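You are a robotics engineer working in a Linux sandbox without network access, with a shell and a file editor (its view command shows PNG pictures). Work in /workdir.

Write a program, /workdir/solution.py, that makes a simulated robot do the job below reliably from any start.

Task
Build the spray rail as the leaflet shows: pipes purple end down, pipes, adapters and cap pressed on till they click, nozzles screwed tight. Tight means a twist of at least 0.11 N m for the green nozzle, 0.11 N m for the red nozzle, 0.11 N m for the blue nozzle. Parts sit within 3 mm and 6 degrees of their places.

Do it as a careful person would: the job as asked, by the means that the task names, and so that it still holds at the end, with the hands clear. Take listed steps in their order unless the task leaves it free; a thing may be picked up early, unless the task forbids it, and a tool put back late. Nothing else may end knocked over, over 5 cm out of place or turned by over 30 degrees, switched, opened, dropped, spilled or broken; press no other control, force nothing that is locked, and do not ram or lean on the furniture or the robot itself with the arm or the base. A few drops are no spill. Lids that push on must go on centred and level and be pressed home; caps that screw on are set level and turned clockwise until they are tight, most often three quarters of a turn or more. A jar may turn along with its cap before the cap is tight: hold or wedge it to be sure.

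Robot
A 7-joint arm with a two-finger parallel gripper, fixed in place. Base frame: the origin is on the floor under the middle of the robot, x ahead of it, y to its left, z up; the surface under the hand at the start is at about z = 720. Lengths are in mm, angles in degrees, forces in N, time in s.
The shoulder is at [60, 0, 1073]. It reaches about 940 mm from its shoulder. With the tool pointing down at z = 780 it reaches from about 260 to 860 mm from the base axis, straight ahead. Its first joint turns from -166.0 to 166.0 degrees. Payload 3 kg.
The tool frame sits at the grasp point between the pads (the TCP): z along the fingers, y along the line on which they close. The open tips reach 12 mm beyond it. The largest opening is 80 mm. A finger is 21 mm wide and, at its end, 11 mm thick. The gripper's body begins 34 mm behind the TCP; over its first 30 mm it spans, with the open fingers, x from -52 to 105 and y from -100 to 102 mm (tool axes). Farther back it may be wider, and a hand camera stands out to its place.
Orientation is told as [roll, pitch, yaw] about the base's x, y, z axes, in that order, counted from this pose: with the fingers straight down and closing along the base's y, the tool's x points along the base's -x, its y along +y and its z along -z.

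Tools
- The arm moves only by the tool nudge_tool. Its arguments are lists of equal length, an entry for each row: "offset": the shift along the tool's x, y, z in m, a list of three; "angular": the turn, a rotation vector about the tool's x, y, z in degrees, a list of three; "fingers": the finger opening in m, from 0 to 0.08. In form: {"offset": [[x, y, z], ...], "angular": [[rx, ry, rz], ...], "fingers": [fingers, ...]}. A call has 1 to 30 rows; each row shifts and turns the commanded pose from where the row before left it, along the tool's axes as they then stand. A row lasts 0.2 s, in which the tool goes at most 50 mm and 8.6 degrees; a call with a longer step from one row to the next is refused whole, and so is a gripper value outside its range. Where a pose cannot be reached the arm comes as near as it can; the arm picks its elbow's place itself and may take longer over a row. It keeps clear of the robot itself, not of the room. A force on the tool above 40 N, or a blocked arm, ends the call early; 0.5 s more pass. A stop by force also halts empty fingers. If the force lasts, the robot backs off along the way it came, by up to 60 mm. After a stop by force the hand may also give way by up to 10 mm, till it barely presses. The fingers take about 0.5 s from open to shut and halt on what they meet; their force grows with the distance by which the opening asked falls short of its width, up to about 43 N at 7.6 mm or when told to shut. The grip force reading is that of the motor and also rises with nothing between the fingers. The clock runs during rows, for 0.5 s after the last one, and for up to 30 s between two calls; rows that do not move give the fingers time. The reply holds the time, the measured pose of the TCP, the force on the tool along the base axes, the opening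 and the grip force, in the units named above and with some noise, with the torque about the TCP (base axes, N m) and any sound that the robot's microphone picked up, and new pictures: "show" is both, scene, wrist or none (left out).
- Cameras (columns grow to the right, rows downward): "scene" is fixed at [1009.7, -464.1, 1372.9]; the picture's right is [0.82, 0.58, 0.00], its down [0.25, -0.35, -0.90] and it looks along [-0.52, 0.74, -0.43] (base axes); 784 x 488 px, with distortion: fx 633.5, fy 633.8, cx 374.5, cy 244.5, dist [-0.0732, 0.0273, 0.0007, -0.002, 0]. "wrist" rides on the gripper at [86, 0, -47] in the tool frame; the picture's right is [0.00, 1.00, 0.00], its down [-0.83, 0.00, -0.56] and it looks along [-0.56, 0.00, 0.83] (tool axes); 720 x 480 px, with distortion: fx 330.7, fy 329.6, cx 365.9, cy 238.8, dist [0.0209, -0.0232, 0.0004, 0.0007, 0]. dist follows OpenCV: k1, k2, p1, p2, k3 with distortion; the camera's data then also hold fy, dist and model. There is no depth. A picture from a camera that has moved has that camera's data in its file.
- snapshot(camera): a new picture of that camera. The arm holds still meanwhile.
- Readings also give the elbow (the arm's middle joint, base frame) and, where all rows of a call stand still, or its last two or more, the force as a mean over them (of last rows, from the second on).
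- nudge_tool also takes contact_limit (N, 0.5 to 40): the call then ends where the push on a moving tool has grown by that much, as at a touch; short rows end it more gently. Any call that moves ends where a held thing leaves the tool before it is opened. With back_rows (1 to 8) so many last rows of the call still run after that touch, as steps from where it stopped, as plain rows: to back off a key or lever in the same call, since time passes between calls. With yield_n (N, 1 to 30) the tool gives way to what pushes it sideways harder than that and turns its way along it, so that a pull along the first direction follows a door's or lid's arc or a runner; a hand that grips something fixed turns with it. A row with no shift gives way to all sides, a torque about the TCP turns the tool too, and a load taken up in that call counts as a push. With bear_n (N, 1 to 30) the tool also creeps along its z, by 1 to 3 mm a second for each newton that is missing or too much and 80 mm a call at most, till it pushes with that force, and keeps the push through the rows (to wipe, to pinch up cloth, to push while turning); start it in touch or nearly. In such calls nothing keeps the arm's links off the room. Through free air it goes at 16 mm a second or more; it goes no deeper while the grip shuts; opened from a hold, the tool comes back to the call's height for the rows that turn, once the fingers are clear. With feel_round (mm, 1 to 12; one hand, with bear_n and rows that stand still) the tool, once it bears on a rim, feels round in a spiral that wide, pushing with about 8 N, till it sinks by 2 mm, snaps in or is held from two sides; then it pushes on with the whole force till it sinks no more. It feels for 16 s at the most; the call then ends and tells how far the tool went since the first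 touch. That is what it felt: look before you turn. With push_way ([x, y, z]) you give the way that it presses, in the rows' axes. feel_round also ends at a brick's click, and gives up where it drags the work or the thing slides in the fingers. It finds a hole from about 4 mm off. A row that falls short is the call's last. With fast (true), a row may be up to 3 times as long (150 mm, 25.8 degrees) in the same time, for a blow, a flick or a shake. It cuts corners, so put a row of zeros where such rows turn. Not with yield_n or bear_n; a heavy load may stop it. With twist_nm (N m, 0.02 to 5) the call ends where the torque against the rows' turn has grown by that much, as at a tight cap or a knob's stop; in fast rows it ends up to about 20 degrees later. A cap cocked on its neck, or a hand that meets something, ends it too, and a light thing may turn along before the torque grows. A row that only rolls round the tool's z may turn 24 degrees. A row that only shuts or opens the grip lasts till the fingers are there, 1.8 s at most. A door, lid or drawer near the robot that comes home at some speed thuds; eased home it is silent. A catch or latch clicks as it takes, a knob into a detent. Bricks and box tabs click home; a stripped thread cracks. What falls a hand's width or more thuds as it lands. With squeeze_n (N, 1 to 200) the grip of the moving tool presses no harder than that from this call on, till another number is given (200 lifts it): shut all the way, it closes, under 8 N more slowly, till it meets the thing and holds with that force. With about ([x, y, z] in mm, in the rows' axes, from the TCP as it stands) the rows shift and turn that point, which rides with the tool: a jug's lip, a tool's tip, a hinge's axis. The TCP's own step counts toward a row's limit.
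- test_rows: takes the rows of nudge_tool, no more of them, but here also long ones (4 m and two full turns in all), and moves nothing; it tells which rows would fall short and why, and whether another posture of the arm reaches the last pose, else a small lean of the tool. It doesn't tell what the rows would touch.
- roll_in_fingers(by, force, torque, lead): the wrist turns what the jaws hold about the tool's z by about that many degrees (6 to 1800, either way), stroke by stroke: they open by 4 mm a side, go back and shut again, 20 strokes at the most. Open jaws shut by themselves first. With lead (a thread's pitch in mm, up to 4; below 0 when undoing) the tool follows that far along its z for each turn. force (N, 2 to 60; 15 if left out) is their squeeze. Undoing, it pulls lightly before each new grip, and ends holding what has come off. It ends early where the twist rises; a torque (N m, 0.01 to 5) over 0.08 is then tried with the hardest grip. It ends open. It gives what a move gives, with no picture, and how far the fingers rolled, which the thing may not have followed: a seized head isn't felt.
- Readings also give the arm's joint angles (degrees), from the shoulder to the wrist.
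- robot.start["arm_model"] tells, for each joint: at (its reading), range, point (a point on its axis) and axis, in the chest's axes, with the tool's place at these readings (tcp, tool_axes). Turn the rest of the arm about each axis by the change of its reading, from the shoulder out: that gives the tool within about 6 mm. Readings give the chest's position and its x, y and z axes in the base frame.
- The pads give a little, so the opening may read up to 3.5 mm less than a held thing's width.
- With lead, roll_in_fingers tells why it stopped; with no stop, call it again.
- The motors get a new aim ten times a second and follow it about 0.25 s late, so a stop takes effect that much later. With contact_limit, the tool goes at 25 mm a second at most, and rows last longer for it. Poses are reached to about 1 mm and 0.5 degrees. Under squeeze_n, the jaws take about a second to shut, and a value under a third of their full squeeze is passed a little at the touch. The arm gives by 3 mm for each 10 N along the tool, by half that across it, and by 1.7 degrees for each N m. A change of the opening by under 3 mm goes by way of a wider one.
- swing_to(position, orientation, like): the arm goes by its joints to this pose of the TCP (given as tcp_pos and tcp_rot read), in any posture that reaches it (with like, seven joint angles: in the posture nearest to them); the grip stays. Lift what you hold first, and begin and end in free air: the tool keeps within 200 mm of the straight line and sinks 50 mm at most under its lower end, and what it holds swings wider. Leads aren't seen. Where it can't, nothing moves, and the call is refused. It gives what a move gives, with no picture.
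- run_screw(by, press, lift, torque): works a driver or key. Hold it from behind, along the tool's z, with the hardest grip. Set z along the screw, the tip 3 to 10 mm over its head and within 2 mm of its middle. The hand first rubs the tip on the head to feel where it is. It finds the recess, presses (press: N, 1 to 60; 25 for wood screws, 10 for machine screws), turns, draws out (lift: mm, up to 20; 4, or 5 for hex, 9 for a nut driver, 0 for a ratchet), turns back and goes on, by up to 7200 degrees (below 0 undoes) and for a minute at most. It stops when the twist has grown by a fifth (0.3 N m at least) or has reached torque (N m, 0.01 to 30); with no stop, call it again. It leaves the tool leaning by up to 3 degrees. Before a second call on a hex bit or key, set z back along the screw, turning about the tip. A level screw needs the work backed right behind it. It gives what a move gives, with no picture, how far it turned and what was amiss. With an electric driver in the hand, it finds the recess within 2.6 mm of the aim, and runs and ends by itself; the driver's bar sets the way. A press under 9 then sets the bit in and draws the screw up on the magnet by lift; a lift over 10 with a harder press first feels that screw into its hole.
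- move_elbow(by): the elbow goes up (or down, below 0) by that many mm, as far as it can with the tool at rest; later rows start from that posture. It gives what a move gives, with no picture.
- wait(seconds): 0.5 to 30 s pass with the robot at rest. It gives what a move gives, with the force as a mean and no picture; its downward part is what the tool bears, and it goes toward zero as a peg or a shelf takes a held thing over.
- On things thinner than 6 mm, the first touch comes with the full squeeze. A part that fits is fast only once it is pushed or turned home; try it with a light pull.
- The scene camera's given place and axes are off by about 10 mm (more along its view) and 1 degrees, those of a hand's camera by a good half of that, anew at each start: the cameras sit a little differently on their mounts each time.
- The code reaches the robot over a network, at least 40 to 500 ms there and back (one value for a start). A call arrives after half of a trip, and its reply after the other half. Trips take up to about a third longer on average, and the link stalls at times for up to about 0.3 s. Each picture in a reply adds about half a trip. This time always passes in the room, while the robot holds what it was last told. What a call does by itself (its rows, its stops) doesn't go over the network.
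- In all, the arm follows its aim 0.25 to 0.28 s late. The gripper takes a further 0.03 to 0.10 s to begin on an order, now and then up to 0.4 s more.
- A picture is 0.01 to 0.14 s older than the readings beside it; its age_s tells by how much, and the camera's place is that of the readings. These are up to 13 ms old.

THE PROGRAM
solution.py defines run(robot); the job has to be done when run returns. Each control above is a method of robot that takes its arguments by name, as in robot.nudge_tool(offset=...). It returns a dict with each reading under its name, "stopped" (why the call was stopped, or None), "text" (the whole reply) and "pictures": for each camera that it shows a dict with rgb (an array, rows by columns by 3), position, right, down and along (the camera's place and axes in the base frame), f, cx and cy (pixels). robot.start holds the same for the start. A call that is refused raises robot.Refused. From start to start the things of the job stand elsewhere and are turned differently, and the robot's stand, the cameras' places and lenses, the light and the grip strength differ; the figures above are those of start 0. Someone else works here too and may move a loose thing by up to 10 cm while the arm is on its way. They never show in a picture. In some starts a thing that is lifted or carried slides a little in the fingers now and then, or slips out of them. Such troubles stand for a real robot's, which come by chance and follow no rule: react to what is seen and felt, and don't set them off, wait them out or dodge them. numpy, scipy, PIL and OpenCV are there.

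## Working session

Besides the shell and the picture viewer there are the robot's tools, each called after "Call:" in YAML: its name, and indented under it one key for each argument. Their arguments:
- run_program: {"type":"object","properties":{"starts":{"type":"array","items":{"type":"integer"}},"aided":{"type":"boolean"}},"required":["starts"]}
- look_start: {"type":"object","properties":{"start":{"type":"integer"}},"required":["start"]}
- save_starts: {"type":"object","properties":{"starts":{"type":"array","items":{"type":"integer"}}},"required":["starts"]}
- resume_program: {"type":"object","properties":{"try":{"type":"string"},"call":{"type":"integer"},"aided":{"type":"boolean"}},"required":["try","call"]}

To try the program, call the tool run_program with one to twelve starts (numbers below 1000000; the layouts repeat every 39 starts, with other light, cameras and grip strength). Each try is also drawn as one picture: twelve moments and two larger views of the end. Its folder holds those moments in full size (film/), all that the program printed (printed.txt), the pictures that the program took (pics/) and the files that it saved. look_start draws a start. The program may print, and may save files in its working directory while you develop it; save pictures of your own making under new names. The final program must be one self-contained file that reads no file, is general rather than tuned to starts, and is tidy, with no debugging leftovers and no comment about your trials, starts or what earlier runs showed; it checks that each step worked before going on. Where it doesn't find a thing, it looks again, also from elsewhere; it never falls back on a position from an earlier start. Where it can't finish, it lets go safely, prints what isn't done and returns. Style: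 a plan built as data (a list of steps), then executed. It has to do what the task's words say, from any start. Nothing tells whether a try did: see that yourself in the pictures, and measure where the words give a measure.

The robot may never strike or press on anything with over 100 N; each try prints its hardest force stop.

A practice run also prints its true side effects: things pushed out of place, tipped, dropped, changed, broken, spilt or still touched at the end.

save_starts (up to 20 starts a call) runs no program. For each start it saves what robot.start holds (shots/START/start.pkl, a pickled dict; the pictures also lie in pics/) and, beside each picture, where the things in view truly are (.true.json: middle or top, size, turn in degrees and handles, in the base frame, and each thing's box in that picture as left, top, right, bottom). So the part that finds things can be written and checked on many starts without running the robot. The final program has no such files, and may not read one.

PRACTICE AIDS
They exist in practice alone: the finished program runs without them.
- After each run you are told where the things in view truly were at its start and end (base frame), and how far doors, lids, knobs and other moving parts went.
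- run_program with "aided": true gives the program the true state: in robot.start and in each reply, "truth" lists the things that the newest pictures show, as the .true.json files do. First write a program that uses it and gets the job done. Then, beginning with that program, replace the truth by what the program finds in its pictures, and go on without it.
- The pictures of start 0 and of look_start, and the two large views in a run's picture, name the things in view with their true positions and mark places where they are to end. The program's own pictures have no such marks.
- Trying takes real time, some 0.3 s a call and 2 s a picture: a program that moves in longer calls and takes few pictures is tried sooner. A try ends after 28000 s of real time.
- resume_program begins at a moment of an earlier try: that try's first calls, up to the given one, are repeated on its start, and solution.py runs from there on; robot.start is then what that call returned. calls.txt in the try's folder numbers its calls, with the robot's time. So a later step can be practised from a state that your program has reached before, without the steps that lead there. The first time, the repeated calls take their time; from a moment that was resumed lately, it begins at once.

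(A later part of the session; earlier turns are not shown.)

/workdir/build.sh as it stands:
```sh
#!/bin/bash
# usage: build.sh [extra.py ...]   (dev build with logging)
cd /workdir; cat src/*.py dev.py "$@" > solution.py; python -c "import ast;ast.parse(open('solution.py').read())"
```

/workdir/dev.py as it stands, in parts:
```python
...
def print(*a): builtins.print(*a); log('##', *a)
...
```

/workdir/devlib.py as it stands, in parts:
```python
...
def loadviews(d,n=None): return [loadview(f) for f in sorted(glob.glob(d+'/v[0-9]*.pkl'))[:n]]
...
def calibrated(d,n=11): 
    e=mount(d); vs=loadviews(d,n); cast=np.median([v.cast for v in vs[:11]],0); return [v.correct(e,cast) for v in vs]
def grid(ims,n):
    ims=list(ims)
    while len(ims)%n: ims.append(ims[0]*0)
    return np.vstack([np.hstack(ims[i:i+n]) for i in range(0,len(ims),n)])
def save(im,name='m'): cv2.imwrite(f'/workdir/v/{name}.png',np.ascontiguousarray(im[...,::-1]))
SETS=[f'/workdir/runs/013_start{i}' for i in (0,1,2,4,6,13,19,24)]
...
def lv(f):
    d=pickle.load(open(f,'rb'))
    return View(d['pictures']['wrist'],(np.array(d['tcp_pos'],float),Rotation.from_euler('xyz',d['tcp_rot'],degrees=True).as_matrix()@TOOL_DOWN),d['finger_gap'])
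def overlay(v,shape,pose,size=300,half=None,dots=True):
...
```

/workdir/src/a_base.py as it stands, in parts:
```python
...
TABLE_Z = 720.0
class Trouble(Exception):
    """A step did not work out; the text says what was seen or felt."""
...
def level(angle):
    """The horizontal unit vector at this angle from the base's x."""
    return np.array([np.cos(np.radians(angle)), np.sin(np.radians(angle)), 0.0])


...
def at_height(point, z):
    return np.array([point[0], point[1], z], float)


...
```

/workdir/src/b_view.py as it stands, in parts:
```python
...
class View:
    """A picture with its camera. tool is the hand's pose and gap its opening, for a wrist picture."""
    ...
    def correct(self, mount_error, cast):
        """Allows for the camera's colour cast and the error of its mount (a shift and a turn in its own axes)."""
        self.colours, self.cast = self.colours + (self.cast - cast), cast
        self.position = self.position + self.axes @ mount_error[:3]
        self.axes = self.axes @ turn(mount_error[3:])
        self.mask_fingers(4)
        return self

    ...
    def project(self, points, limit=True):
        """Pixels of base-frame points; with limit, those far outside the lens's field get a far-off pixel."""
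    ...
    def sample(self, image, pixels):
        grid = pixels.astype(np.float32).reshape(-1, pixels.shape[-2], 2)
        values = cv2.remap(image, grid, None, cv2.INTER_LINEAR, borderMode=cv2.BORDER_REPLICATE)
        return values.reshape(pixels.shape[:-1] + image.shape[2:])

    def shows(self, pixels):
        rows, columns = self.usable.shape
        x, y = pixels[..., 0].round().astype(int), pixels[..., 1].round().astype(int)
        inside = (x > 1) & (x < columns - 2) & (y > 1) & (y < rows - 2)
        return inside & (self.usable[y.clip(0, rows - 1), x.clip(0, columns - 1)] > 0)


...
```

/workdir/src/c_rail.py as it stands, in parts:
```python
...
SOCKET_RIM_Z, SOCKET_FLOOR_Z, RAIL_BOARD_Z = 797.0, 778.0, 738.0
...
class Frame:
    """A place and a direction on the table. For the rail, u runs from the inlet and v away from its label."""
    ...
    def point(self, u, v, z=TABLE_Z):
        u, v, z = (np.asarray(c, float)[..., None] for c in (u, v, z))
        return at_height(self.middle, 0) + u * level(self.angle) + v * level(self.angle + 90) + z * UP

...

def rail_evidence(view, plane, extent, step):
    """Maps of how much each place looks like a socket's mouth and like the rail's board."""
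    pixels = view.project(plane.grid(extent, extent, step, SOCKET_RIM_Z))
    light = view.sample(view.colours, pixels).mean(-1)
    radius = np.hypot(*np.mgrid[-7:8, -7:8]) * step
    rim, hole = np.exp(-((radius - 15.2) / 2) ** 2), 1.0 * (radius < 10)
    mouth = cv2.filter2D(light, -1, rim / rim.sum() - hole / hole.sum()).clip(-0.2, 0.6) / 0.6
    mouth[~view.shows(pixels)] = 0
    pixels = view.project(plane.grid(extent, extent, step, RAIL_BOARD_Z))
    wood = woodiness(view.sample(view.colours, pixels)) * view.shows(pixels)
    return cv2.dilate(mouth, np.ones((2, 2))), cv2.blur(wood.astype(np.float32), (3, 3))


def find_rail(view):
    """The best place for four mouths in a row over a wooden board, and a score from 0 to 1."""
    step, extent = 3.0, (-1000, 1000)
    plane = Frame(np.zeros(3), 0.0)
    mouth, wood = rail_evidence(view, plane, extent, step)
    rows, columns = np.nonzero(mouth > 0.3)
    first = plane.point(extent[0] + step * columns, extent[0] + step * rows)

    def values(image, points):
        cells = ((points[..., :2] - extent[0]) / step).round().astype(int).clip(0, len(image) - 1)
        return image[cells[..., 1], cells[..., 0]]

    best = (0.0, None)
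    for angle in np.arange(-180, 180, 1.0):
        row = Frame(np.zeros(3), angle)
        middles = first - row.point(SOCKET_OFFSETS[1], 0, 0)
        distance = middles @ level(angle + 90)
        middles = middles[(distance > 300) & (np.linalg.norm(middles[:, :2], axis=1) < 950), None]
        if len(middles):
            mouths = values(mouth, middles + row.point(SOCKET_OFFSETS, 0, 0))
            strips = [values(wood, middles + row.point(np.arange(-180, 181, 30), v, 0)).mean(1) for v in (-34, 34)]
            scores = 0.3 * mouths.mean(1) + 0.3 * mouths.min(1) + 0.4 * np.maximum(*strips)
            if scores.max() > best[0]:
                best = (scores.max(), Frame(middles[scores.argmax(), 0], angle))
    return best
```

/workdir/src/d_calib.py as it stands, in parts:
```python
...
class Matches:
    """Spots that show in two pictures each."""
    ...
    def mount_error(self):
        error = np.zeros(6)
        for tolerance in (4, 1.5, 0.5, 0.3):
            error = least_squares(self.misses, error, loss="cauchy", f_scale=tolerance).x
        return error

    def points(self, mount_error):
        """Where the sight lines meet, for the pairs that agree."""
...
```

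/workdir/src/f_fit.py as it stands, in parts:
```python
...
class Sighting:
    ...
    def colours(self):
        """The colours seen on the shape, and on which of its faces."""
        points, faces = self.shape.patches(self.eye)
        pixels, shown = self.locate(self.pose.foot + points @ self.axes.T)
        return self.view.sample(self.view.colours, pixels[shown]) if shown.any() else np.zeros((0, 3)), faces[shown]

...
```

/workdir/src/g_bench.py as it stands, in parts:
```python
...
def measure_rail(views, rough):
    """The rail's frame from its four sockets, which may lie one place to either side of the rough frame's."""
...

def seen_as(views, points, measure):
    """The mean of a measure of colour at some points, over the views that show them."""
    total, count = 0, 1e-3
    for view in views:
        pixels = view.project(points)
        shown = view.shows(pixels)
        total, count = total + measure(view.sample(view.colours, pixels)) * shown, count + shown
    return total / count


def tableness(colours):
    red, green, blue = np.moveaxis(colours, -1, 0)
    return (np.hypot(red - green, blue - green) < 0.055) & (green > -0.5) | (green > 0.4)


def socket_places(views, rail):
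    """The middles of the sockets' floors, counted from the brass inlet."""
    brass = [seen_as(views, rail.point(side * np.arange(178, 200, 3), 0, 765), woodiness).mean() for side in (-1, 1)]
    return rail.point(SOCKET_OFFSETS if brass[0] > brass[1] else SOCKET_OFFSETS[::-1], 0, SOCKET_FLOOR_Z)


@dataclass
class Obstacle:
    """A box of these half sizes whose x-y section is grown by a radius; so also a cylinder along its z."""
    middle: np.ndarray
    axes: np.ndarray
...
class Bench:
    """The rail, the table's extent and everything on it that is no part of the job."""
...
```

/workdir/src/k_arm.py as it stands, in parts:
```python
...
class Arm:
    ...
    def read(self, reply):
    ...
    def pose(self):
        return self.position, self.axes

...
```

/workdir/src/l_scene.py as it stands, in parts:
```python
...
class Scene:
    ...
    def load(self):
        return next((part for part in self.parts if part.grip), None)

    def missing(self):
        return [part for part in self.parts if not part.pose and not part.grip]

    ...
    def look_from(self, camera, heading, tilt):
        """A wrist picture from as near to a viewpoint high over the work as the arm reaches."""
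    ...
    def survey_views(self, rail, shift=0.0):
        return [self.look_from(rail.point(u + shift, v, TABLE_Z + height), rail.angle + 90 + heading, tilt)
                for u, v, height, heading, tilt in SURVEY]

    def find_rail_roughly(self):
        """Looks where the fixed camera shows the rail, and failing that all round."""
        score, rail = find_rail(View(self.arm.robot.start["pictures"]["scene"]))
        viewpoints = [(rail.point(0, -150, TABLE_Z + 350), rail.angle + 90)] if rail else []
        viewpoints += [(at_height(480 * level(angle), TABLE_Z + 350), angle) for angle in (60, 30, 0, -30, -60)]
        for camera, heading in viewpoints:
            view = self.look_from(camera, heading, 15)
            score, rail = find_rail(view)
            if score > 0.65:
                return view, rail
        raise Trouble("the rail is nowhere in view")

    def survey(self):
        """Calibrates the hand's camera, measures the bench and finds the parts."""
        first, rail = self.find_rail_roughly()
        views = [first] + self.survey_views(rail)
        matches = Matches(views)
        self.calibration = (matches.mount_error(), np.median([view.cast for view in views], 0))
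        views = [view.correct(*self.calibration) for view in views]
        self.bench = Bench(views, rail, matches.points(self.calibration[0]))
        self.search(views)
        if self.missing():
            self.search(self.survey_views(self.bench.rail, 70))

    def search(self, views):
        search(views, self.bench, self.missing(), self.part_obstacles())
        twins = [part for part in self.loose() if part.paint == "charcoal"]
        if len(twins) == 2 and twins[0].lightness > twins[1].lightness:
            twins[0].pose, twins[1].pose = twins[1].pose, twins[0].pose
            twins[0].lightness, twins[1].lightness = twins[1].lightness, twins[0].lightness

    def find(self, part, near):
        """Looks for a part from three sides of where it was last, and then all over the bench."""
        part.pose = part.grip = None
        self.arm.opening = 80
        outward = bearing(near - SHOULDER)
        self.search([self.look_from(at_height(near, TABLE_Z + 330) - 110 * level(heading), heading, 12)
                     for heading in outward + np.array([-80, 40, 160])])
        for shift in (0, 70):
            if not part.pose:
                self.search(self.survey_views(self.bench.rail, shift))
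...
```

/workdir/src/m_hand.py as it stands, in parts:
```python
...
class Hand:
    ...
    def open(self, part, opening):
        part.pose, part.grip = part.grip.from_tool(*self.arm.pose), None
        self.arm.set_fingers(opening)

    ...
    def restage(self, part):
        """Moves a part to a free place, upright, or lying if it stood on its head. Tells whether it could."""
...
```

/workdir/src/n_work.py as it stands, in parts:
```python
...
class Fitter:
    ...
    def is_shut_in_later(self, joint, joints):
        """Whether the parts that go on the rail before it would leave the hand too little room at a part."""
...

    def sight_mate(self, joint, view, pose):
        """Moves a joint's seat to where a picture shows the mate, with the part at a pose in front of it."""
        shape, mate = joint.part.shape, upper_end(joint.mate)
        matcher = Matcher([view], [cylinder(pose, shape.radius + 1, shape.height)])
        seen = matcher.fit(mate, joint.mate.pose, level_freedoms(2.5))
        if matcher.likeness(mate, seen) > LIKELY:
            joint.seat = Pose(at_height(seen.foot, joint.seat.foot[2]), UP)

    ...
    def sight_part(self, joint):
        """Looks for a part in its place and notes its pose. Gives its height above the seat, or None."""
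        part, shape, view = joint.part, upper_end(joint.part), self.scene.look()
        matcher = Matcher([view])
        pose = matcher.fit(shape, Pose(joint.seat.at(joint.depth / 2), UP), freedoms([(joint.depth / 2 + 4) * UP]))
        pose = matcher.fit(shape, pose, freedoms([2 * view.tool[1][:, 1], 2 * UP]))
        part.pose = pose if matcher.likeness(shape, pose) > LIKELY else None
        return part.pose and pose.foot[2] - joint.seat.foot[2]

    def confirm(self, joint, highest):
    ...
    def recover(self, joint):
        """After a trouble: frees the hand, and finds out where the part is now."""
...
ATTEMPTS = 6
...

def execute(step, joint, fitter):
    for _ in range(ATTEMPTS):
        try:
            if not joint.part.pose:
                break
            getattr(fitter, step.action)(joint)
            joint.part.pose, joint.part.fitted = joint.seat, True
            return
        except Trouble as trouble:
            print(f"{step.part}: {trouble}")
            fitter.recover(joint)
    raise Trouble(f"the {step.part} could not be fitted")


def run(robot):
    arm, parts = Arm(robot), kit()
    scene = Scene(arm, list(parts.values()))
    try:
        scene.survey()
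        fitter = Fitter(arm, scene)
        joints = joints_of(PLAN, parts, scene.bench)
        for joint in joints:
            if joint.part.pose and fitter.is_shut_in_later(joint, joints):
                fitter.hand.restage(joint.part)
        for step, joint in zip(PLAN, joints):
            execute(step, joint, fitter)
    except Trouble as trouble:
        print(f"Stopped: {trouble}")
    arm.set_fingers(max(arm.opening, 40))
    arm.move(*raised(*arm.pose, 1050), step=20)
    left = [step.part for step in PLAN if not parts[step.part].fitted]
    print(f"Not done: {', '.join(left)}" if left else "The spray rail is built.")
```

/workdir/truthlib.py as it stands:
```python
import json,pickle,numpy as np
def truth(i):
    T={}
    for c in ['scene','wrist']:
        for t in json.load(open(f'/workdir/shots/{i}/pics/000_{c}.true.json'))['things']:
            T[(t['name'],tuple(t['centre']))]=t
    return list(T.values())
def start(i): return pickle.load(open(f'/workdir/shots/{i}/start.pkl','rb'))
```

View /workdir/v/m.png

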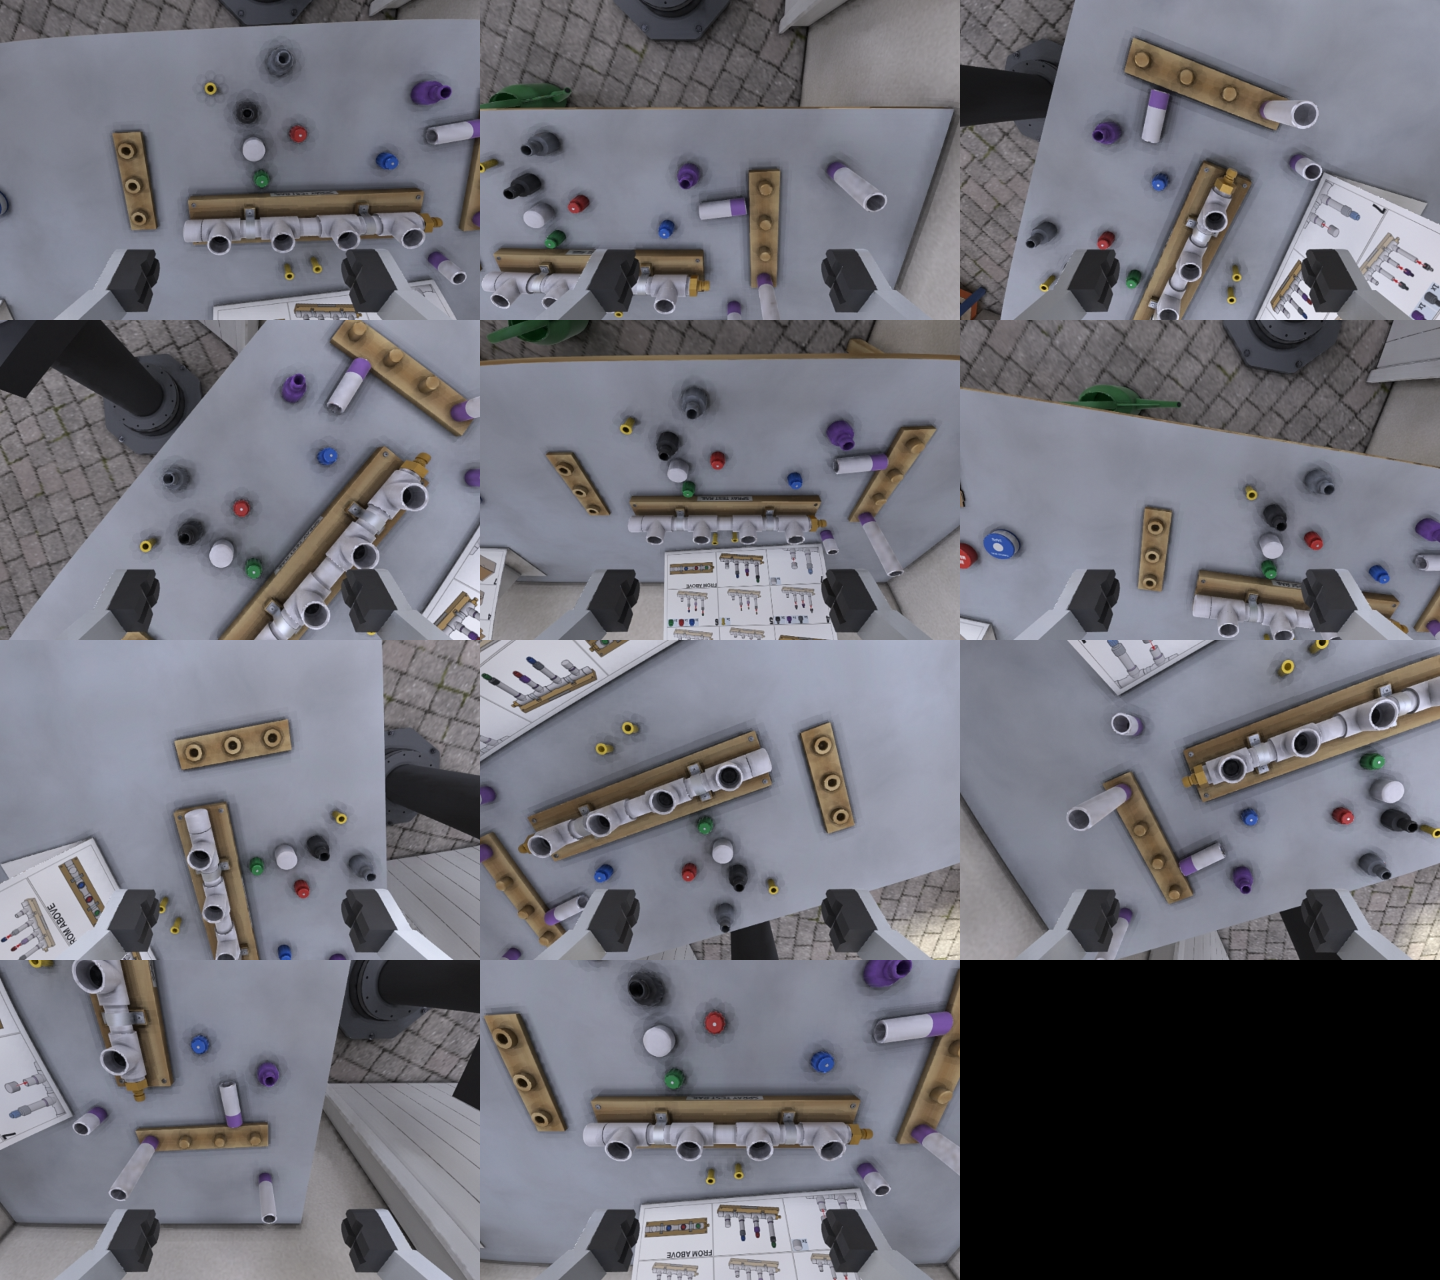

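```bash
cd /workdir && python - <<'E'
from devlib import *
for t in truth0(2): print(t) if isinstance(t,dict) else print(t, truth0(2)[t])
print(pickle.load(open('runs/013_start2/rail.pk','rb')))
E
```

```text
{'name': 'yellow screen', 'centre': [821.0, -45.0, 733.0], 'size': [16.0, 16.0, 26.0], 'yaw': 131.0, 'tilt': 0, 'foot_top_z': [720.0, 746.0], 'box': [411, 321, 421, 339]}
{'name': 'yellow screen', 'centre': [502.0, -158.0, 733.0], 'size': [16.0, 16.0, 26.0], 'yaw': 159.0, 'tilt': 0, 'foot_top_z': [720.0, 746.0], 'box': [320, 114, 336, 133]}
{'name': 'yellow screen', 'centre': [808.0, 3.0, 733.0], 'size': [16.0, 16.0, 26.0], 'yaw': -93.0, 'tilt': 0, 'foot_top_z': [720.0, 746.0], 'box': [442, 315, 453, 333]}
{'name': 'long riser', 'centre': [730.0, 281.0, 792.0], 'size': [27.0, 27.0, 125.0], 'yaw': -87.0, 'tilt': 0, 'foot_top_z': [730.0, 855.0], 'box': [640, 276, 738, 366]}
{'name': 'short riser', 'centre': [579.0, 206.0, 733.0], 'size': [27.0, 27.0, 75.0], 'yaw': -172.0, 'tilt': 90, 'foot_top_z': [717.0, 749.0], 'box': [607, 171, 691, 204]}
{'name': 'medium riser', 'centre': [515.0, 383.0, 770.0], 'size': [27.0, 27.0, 100.0], 'yaw': 164.0, 'tilt': 0, 'foot_top_z': [720.0, 820.0]}
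{'name': 'stub pipe', 'centre': [815.0, 227.0, 746.0], 'size': [27.0, 27.0, 52.0], 'yaw': -101.0, 'tilt': 0, 'foot_top_z': [720.0, 772.0], 'box': [578, 314, 616, 352]}
{'name': 'black adapter', 'centre': [538.0, -108.0, 741.0], 'size': [33.0, 33.0, 42.0], 'yaw': 70.0, 'tilt': 0, 'foot_top_z': [720.0, 762.0], 'box': [362, 136, 392, 173]}
{'name': 'purple adapter', 'centre': [520.0, 153.0, 741.0], 'size': [33.0, 33.0, 42.0], 'yaw': -10.0, 'tilt': 0, 'foot_top_z': [720.0, 762.0], 'box': [601, 118, 652, 155]}
{'name': 'grey adapter', 'centre': [470.0, -60.0, 741.0], 'size': [33.0, 33.0, 42.0], 'yaw': 68.0, 'tilt': 0, 'foot_top_z': [720.0, 762.0], 'box': [408, 67, 446, 107]}
{'name': 'green nozzle', 'centre': [644.0, -89.0, 731.0], 'size': [25.0, 25.0, 23.0], 'yaw': 59.0, 'tilt': 0, 'foot_top_z': [720.0, 743.0], 'box': [381, 222, 400, 245]}
{'name': 'red nozzle', 'centre': [573.0, -31.0, 731.0], 'size': [25.0, 25.0, 23.0], 'yaw': 25.0, 'tilt': 0, 'foot_top_z': [720.0, 743.0], 'box': [431, 170, 454, 195]}
{'name': 'blue nozzle', 'centre': [622.0, 109.0, 731.0], 'size': [25.0, 25.0, 23.0], 'yaw': 5.0, 'tilt': 0, 'foot_top_z': [720.0, 743.0], 'box': [538, 206, 565, 230]}
{'name': 'flush cap', 'centre': [593.0, -100.0, 733.0], 'size': [33.0, 33.0, 27.0], 'yaw': -96.0, 'tilt': 0, 'foot_top_z': [720.0, 747.0], 'box': [368, 183, 398, 216]}
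{'name': 'screen board', 'centre': [645.0, -295.0, 729.0], 'size': [44.0, 170.0, 18.0], 'yaw': -90.0, 'tilt': 0, 'foot_top_z': [720.0, 738.0], 'box': [195, 171, 262, 284]}
(array([715.7, -20.4, 793. ]), np.float64(-90.01497512522458))
```

```bash
cd /workdir && cat > t.py <<'E'
from devlib import *
d='runs/019_start2'
vs=loadviews(d)
plane=Frame(np.zeros(3),0.0)
m,w=rail_evidence(vs[0],plane,(-1000,1000),3.0)
def crop(a): return a[(1000-300)//3:(1000+300)//3,(1000+500)//3:(1000+900)//3]
ims=[crop(m),crop(w)]
print(find_rail(View(start0(2)['pictures']['scene'])))
for v in vs: print(find_rail(v))
save(cv2.resize((np.hstack(ims).clip(0,1)*255).astype(np.uint8),None,fx=3,fy=3)[...,None].repeat(3,2))
E
rm -f v/m.png; python t.py
```

```text
(np.float32(0.6373053), Frame(middle=array([ 672.43, -114.97,  720.  ]), angle=np.float64(-92.0)))
(np.float32(0.68352437), Frame(middle=array([674., -16., 720.]), angle=np.float64(-90.0)))
(np.float32(0.4212979), Frame(middle=array([624.82, -56.82, 720.  ]), angle=np.float64(-45.0)))
(np.float32(0.60849524), Frame(middle=array([724.21,  62.01, 720.  ]), angle=np.float64(-91.0)))
(np.float32(0.5384971), Frame(middle=array([653., -13., 720.]), angle=np.float64(-90.0)))
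(np.float32(0.99942493), Frame(middle=array([731., -13., 720.]), angle=np.float64(-90.0)))
(np.float32(0.3730095), Frame(middle=array([ 634.3 , -168.46,  720.  ]), angle=np.float64(-128.0)))
(np.float32(0.5592004), Frame(middle=array([712.36, -15.94, 720.  ]), angle=np.float64(-87.0)))
(np.float32(0.9941002), Frame(middle=array([710.79, -27.99, 720.  ]), angle=np.float64(-89.0)))
(np.float32(0.61879736), Frame(middle=array([712.21, -18.99, 720.  ]), angle=np.float64(-91.0)))
(np.float32(0.3808089), Frame(middle=array([714.7 ,  77.25, 720.  ]), angle=np.float64(-84.0)))
(np.float32(1.0), Frame(middle=array([720.43, -18.97, 720.  ]), angle=np.float64(-92.0)))
```

View /workdir/v/m.png

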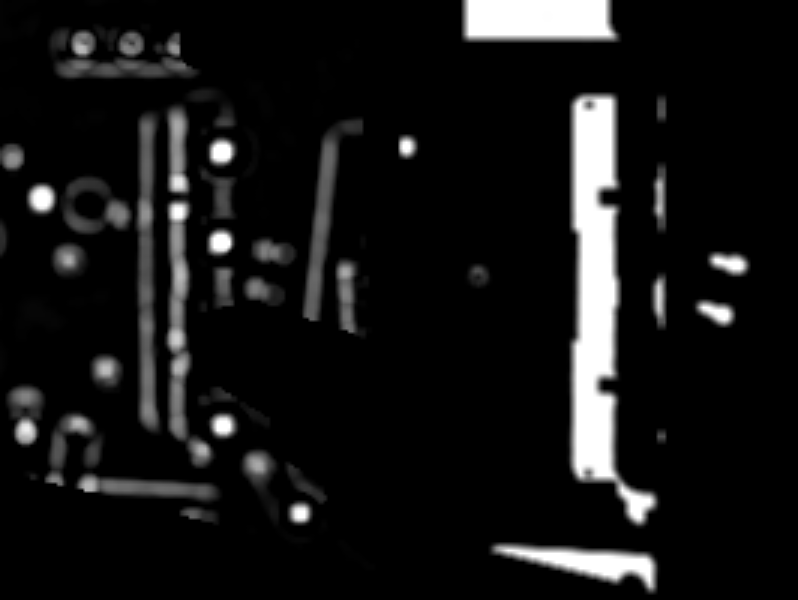

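```bash
cd /workdir && python - <<'E'
import re
p='src/c_rail.py'; s=open(p).read()
old=s[s.index('def rail_evidence'):s.index('    rows, columns = np.nonzero(mouth > 0.3)')]
new='''def seen_as(views, points, measure):
    """The mean of a measure of colour at some points, over the views that show them."""
    total, count = 0, 1e-3
    for view in views:
        pixels = view.project(points)
        shown = view.shows(pixels)
        total, count = total + measure(view.sample(view.colours, pixels)) * shown, count + shown
    return total / count


def mouthness(colours, step):
    """How much each place of a map with cells of this size looks like a socket's light rim round its dark mouth."""
    radius = np.hypot(*np.mgrid[-7:8, -7:8]) * step
    rim, hole = np.exp(-((radius - 15.2) / 2) ** 2), 1.0 * (radius < 10)
    contrast = cv2.filter2D(colours.mean(-1), -1, rim / rim.sum() - hole / hole.sum())
    return cv2.dilate(contrast.clip(-0.2, 0.6) / 0.6, np.ones((2, 2)))


def find_rail(views):
    """The best place for four mouths in a row over a wooden board, and a score from 0 to 1."""
    step, extent = 3.0, (-1000, 1000)
    plane = Frame(np.zeros(3), 0.0)
    mouth = seen_as(views, plane.grid(extent, extent, step, SOCKET_RIM_Z), lambda colours: mouthness(colours, step))
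    wood = cv2.blur(seen_as(views, plane.grid(extent, extent, step, RAIL_BOARD_Z), woodiness), (3, 3))
'''
s=s.replace(old,new); open(p,'w').write(s)
p='src/g_bench.py'; s=open(p).read()
old=s[s.index('def seen_as'):s.index('def tableness')]
s=s.replace(old,''); open(p,'w').write(s)
p='src/l_scene.py'; s=open(p).read()
old=s[s.index('    def find_rail_roughly'):s.index('    def search(self, views)')]
new='''    def find_rail_roughly(self):
        """Looks where the fixed camera shows the rail, and failing that all round."""
        _, rail = find_rail([View(self.arm.robot.start["pictures"]["scene"])])
        viewpoints = [(rail.point(0, -60, TABLE_Z + 350), rail.angle + 90)] if rail else []
        viewpoints += [(at_height(480 * level(angle), TABLE_Z + 350), angle) for angle in (60, 30, 0, -30, -60)]
        finds = []
        for camera, heading in viewpoints:
            finds.append(find_rail([self.look_from(camera, heading, 15)]))
            if finds[-1][0] > 0.75:
                break
        _, rail = max(finds, key=lambda find: find[0])
        if not rail:
            raise Trouble("the rail is nowhere in view")
        return rail

    def measure_bench(self, rough):
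        """Calibrates the hand's camera and measures the bench, in pictures from round the rail. Gives the pictures."""
        self.calibration = None
        views = self.survey_views(rough)
        matches = Matches(views)
        self.calibration = (matches.mount_error(), np.median([view.cast for view in views], 0))
        views = [view.correct(*self.calibration) for view in views]
        _, rail = find_rail(views)
        if rail and np.linalg.norm(rail.middle - rough.middle) > 60:
            views += self.survey_views(rail)
        self.bench = Bench(views, rail or rough, matches.points(self.calibration[0]))
        return views

    def survey(self):
        """Measures the bench and finds the parts, looking again from other places if need be."""
        rough = self.find_rail_roughly()
        try:
            views = self.measure_bench(rough)
        except Trouble as trouble:
            print(f"Looking again: {trouble}")
            views = self.measure_bench(Frame(rough.point(50, -30), rough.angle + 8))
        self.search(views)
        if self.missing():
            self.search(self.survey_views(self.bench.rail, 70))

'''
s=s.replace(old,new); open(p,'w').write(s)
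E
cat > t.py <<'E'
from devlib import *
for d in SETS+['runs/019_start2','runs/019_start1','runs/019_start4']:
    vs=calibrated(d,11); t=time.time(); s,r=find_rail(vs[1:]); print(d[-12:],s,r,time.time()-t, measure_rail(vs[1:],r))
E
python t.py
```

```text
s/013_start0 0.9582781262506783 Frame(middle=array([451.37, 558.74, 720.  ]), angle=np.float64(-44.0)) 3.5029678344726562 Frame(middle=array([448.82, 562.  , 793.  ]), angle=np.float64(-45.03705172413458))
s/013_start1 0.9602828185331703 Frame(middle=array([411.82, 525.18, 720.  ]), angle=np.float64(-45.0)) 2.914594888687134 Frame(middle=array([414.08, 527.11, 793.  ]), angle=np.float64(-45.02516530469927))
s/013_start2 0.9850780621138273 Frame(middle=array([713., -16., 720.]), angle=np.float64(-90.0)) 3.9145162105560303 Frame(middle=array([715.68, -20.42, 793.  ]), angle=np.float64(-89.99377962762198))
s/013_start4 0.9481527360176547 Frame(middle=array([381.26, 488.63, 720.  ]), angle=np.float64(-46.0)) 3.625868082046509 Frame(middle=array([378.55, 491.17, 793.  ]), angle=np.float64(-44.98107517853053))
s/013_start6 0.9520681681565862 Frame(middle=array([306.26, 560.63, 720.  ]), angle=np.float64(-46.0)) 3.7023837566375732 Frame(middle=array([307.23, 562.07, 793.  ]), angle=np.float64(-44.98817216447467))
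/013_start13 0.9834358093166002 Frame(middle=array([379.91, 493.31, 720.  ]), angle=np.float64(-43.0)) 2.9862358570098877 Frame(middle=array([378.64, 491.43, 793.  ]), angle=np.float64(-44.98900744477039))
/013_start19 0.9691249630136292 Frame(middle=array([ 528.18, -407.82,  720.  ]), angle=np.float64(-135.0)) 3.1225028038024902 Frame(middle=array([ 526.45, -413.37,  793.  ]), angle=np.float64(-135.0293952416265))
/013_start24 0.9619939705941858 Frame(middle=array([451.37, 417.74, 720.  ]), angle=np.float64(-44.0)) 2.374551773071289 Frame(middle=array([449.46, 420.85, 793.  ]), angle=np.float64(-44.96473447508676))
s/019_start2 0.9862494891948014 Frame(middle=array([713., -16., 720.]), angle=np.float64(-90.0)) 2.555133581161499 Frame(middle=array([715.58, -20.58, 793.  ]), angle=np.float64(-90.03119436576381))
s/019_start1 0.9571493259573873 Frame(middle=array([415.37, 525.74, 720.  ]), angle=np.float64(-44.0)) 4.098891496658325 Frame(middle=array([413.91, 526.96, 793.  ]), angle=np.float64(-45.01730926539618))
s/019_start4 0.9465906964196342 Frame(middle=array([381.26, 488.63, 720.  ]), angle=np.float64(-46.0)) 2.279987335205078 Frame(middle=array([378.53, 491.15, 793.  ]), angle=np.float64(-45.05726323594007))
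```

```bash
cd /workdir && python - <<'E'
p='src/n_work.py'; s=open(p).read()
s=s.replace('''        return part.pose and pose.foot[2] - joint.seat.foot[2]
''','''        return pose.foot[2] - joint.seat.foot[2] if part.pose else None
''')
old=s[s.index('def execute(step'):s.index('def run(robot)')]
new='''def execute(step, joint, fitter):
    for _ in range(ATTEMPTS):
        try:
            if not joint.part.pose:
                fitter.scene.find(joint.part, fitter.scene.bench.rail.middle)
            if not joint.part.pose:
                break
            getattr(fitter, step.action)(joint)
            joint.part.pose, joint.part.fitted = joint.seat, True
            return
        except Trouble as trouble:
            print(f"{step.part}: {trouble}")
            fitter.recover(joint)
    raise Trouble(f"the {step.part} could not be fitted")


'''
s=s.replace(old,new)
s=s.replace('''        for joint in joints:
            if joint.part.pose and fitter.is_shut_in_later(joint, joints):
                fitter.hand.restage(joint.part)
''','''        for joint in joints:
            fitter.keep_in_reach(joint, joints)
''')
s=s.replace('''    def sight_mate(self''','''    def keep_in_reach(self, joint, joints):
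        """Moves a part away from the rail now if it could not be taken there when its turn comes."""
        for _ in range(ATTEMPTS):
            try:
                if joint.part.pose and self.is_shut_in_later(joint, joints):
                    self.hand.restage(joint.part)
                return
            except Trouble as trouble:
                print(f"{joint.part.name}: {trouble}")
                self.recover(joint)

    def sight_mate(self''')
open(p,'w').write(s)
E
./build.sh
```

```text
(no output)
```

Call:
run_program:
  starts: [1,2,4]
  aided: true

```text
start 1: the program ran to its end; ended at 614 s after 342 calls; force stops 0; side effects: none; picture: runs/020_start1/film.png
truly, at the start (base frame, mm): yellow screen middle [609.0, 468.0, 733.0], turned -42.0 degrees; yellow screen middle [431.0, 171.0, 733.0], turned -36.0 degrees; yellow screen middle [524.0, 486.0, 733.0], turned 26.0 degrees; long riser middle [248.0, 672.0, 792.0], turned -57.0 degrees; short riser middle [138.0, 836.0, 757.0], turned -89.0 degrees; medium riser middle [112.0, 447.0, 770.0], turned -81.0 degrees; stub pipe middle [331.0, 459.0, 746.0], turned -136.0 degrees; black adapter middle [29.0, 627.0, 741.0], turned 8.0 degrees; purple adapter middle [396.0, 246.0, 741.0], turned -155.0 degrees; grey adapter middle [352.0, 712.0, 741.0], turned 101.0 degrees; green nozzle middle [488.0, 166.0, 731.0], turned 62.0 degrees; red nozzle middle [717.0, 476.0, 731.0], turned 152.0 degrees; blue nozzle middle [613.0, 231.0, 731.0], turned 137.0 degrees; flush cap middle [355.0, 293.0, 733.0], turned 2.0 degrees; screen board middle [559.0, 283.0, 729.0], turned -45.0 degrees; blue tape spool middle [760.0, 117.0, 728.0], turned -45.0 degrees
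truly, at the end (base frame, mm): yellow screen middle [382.0, 558.0, 866.0], turned 19.0 degrees; yellow screen middle [319.0, 622.0, 916.0], turned 5.0 degrees; yellow screen middle [524.0, 486.0, 733.0], turned 26.0 degrees; long riser middle [318.0, 622.0, 841.0], turned -57.0 degrees; short riser middle [382.0, 559.0, 816.0], turned 125.0 degrees; medium riser middle [445.0, 495.0, 828.0], turned -111.0 degrees; stub pipe middle [509.0, 431.0, 804.0], turned -116.0 degrees; black adapter middle [318.0, 622.0, 906.0], turned -22.0 degrees; purple adapter middle [382.0, 559.0, 856.0], turned -134.0 degrees; grey adapter middle [445.0, 495.0, 881.0], turned 161.0 degrees; green nozzle middle [488.0, 166.0, 731.0], turned 62.0 degrees; red nozzle middle [230.0, 397.0, 731.0], turned 173.0 degrees; blue nozzle middle [613.0, 231.0, 731.0], turned 137.0 degrees; flush cap middle [355.0, 293.0, 733.0], turned 2.0 degrees
truly, parts that move: brown mailer left inner wall turns from 90 (shut) to 0 (open) degrees: 0 at the start, 0 to 0 on the way, 0 at the end
third screen: the hand has no room to take it
third screen: the hand has no room to take it
third screen: the hand has no room to take it
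third screen: the hand has no room to take it
third screen: the hand has no room to take it
third screen: the hand has no room to take it
Stopped: the third screen could not be fitted
Not done: third screen, red nozzle, blue nozzle, green nozzle, flush cap

start 2: the program ran to its end; ended at 597 s after 418 calls; force stops 0; side effects: none; picture: runs/020_start2/film.png
truly, at the start (base frame, mm): yellow screen middle [821.0, -45.0, 733.0], turned 131.0 degrees; yellow screen middle [502.0, -158.0, 733.0], turned 159.0 degrees; yellow screen middle [808.0, 3.0, 733.0], turned -93.0 degrees; long riser middle [730.0, 281.0, 792.0], turned -87.0 degrees; short riser middle [579.0, 206.0, 733.0], turned -172.0 degrees; medium riser middle [515.0, 383.0, 770.0], turned 164.0 degrees; stub pipe middle [815.0, 227.0, 746.0], turned -101.0 degrees; black adapter middle [538.0, -108.0, 741.0], turned 70.0 degrees; purple adapter middle [520.0, 153.0, 741.0], turned -10.0 degrees; grey adapter middle [470.0, -60.0, 741.0], turned 68.0 degrees; green nozzle middle [644.0, -89.0, 731.0], turned 59.0 degrees; red nozzle middle [573.0, -31.0, 731.0], turned 25.0 degrees; blue nozzle middle [622.0, 109.0, 731.0], turned 5.0 degrees; flush cap middle [593.0, -100.0, 733.0], turned -96.0 degrees; screen board middle [645.0, -295.0, 729.0], turned -90.0 degrees
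truly, at the end (base frame, mm): yellow screen middle [714.0, 115.0, 916.0], turned 178.0 degrees; yellow screen middle [808.0, 3.0, 733.0], turned -93.0 degrees; long riser middle [715.0, 115.0, 841.0], turned -107.0 degrees; short riser middle [715.0, 25.0, 816.0], turned 75.0 degrees; medium riser middle [715.0, -65.0, 828.0], turned 115.0 degrees; stub pipe middle [715.0, -155.0, 804.0], turned -41.0 degrees; black adapter middle [715.0, 115.0, 906.0], turned 110.0 degrees; purple adapter middle [715.0, 25.0, 856.0], turned -10.0 degrees; grey adapter middle [715.0, -65.0, 881.0], turned 68.0 degrees; green nozzle middle [644.0, -89.0, 731.0], turned 59.0 degrees; red nozzle middle [573.0, -31.0, 731.0], turned 25.0 degrees; blue nozzle middle [622.0, 109.0, 731.0], turned 5.0 degrees; flush cap middle [593.0, -100.0, 733.0], turned -96.0 degrees; spray rail leaflet middle [979.0, 31.0, 853.0], turned -84.0 degrees; peg board middle [634.0, 277.0, 733.0], turned -87.0 degrees; screen board middle [645.0, -295.0, 729.0], turned -90.0 degrees
second screen: the arm was stopped on its way (stopped in row 3: the arm was blocked (forearm on something outside); the commanded pose is now the measured one)
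second screen: the arm was stopped on its way (stopped in row 3: the arm was blocked (forearm on something outside); the commanded pose is now the measured one)
second screen: the arm was stopped on its way (stopped in row 3: the arm was blocked (forearm on something outside); the commanded pose is now the measured one)
second screen: the arm was stopped on its way (stopped in row 2: the arm was blocked (forearm on something outside); the commanded pose is now the measured one)
second screen: the arm was stopped on its way (stopped in row 3: the arm was blocked (forearm on something outside); the commanded pose is now the measured one)
second screen: the arm was stopped on its way (stopped in row 3: the arm was blocked (forearm on something outside); the commanded pose is now the measured one)
Stopped: the second screen could not be fitted
Not done: second screen, third screen, red nozzle, blue nozzle, green nozzle, flush cap

start 4: the program ran to its end; ended at 470 s after 232 calls; force stops 0; side effects: none; picture: runs/020_start4/film.png
truly, at the start (base frame, mm): yellow screen middle [418.0, 321.0, 733.0], turned 154.0 degrees; yellow screen middle [515.0, 423.0, 733.0], turned 144.0 degrees; yellow screen middle [478.0, 166.0, 741.0], turned -47.0 degrees; long riser middle [292.0, 734.0, 792.0], turned -39.0 degrees; short riser middle [177.0, 720.0, 757.0], turned 94.0 degrees; medium riser middle [269.0, 445.0, 770.0], turned 160.0 degrees; stub pipe middle [191.0, 489.0, 746.0], turned 117.0 degrees; black adapter middle [472.0, 563.0, 741.0], turned 149.0 degrees; purple adapter middle [228.0, 322.0, 741.0], turned -105.0 degrees; grey adapter middle [26.0, 528.0, 741.0], turned -75.0 degrees; green nozzle middle [364.0, 370.0,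 731.0], turned -75.0 degrees; red nozzle middle [288.0, 249.0, 731.0], turned 32.0 degrees; blue nozzle middle [373.0, 222.0, 731.0], turned -171.0 degrees; flush cap middle [685.0, 277.0, 733.0], turned 170.0 degrees; peg board middle [232.0, 660.0, 733.0], turned -39.0 degrees
truly, at the end (base frame, mm): yellow screen middle [418.0, 321.0, 733.0], turned 154.0 degrees; yellow screen middle [515.0, 423.0, 733.0], turned 144.0 degrees; yellow screen middle [478.0, 166.0, 741.0], turned -47.0 degrees; long riser middle [283.0, 587.0, 841.0], turned -49.0 degrees; short riser middle [346.0, 523.0, 816.0], turned 65.0 degrees; medium riser middle [410.0, 460.0, 828.0], turned 160.0 degrees; stub pipe middle [474.0, 396.0, 804.0], turned 87.0 degrees; black adapter middle [283.0, 587.0, 906.0], turned -142.0 degrees; purple adapter middle [346.0, 523.0, 856.0], turned -105.0 degrees; grey adapter middle [410.0, 459.0, 881.0], turned -116.0 degrees; green nozzle middle [364.0, 370.0, 731.0], turned -75.0 degrees; red nozzle middle [288.0, 249.0, 731.0], turned 32.0 degrees; blue nozzle middle [373.0, 222.0, 731.0], turned -171.0 degrees; flush cap middle [685.0, 277.0, 733.0], turned 170.0 degrees
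first screen: the hand has no room to take it
first screen: the hand has no room to take it
first screen: the hand has no room to take it
first screen: the hand has no room to take it
first screen: the hand has no room to take it
first screen: the hand has no room to take it
Stopped: the first screen could not be fitted
Not done: first screen, second screen, third screen, red nozzle, blue nozzle, green nozzle, flush cap
```

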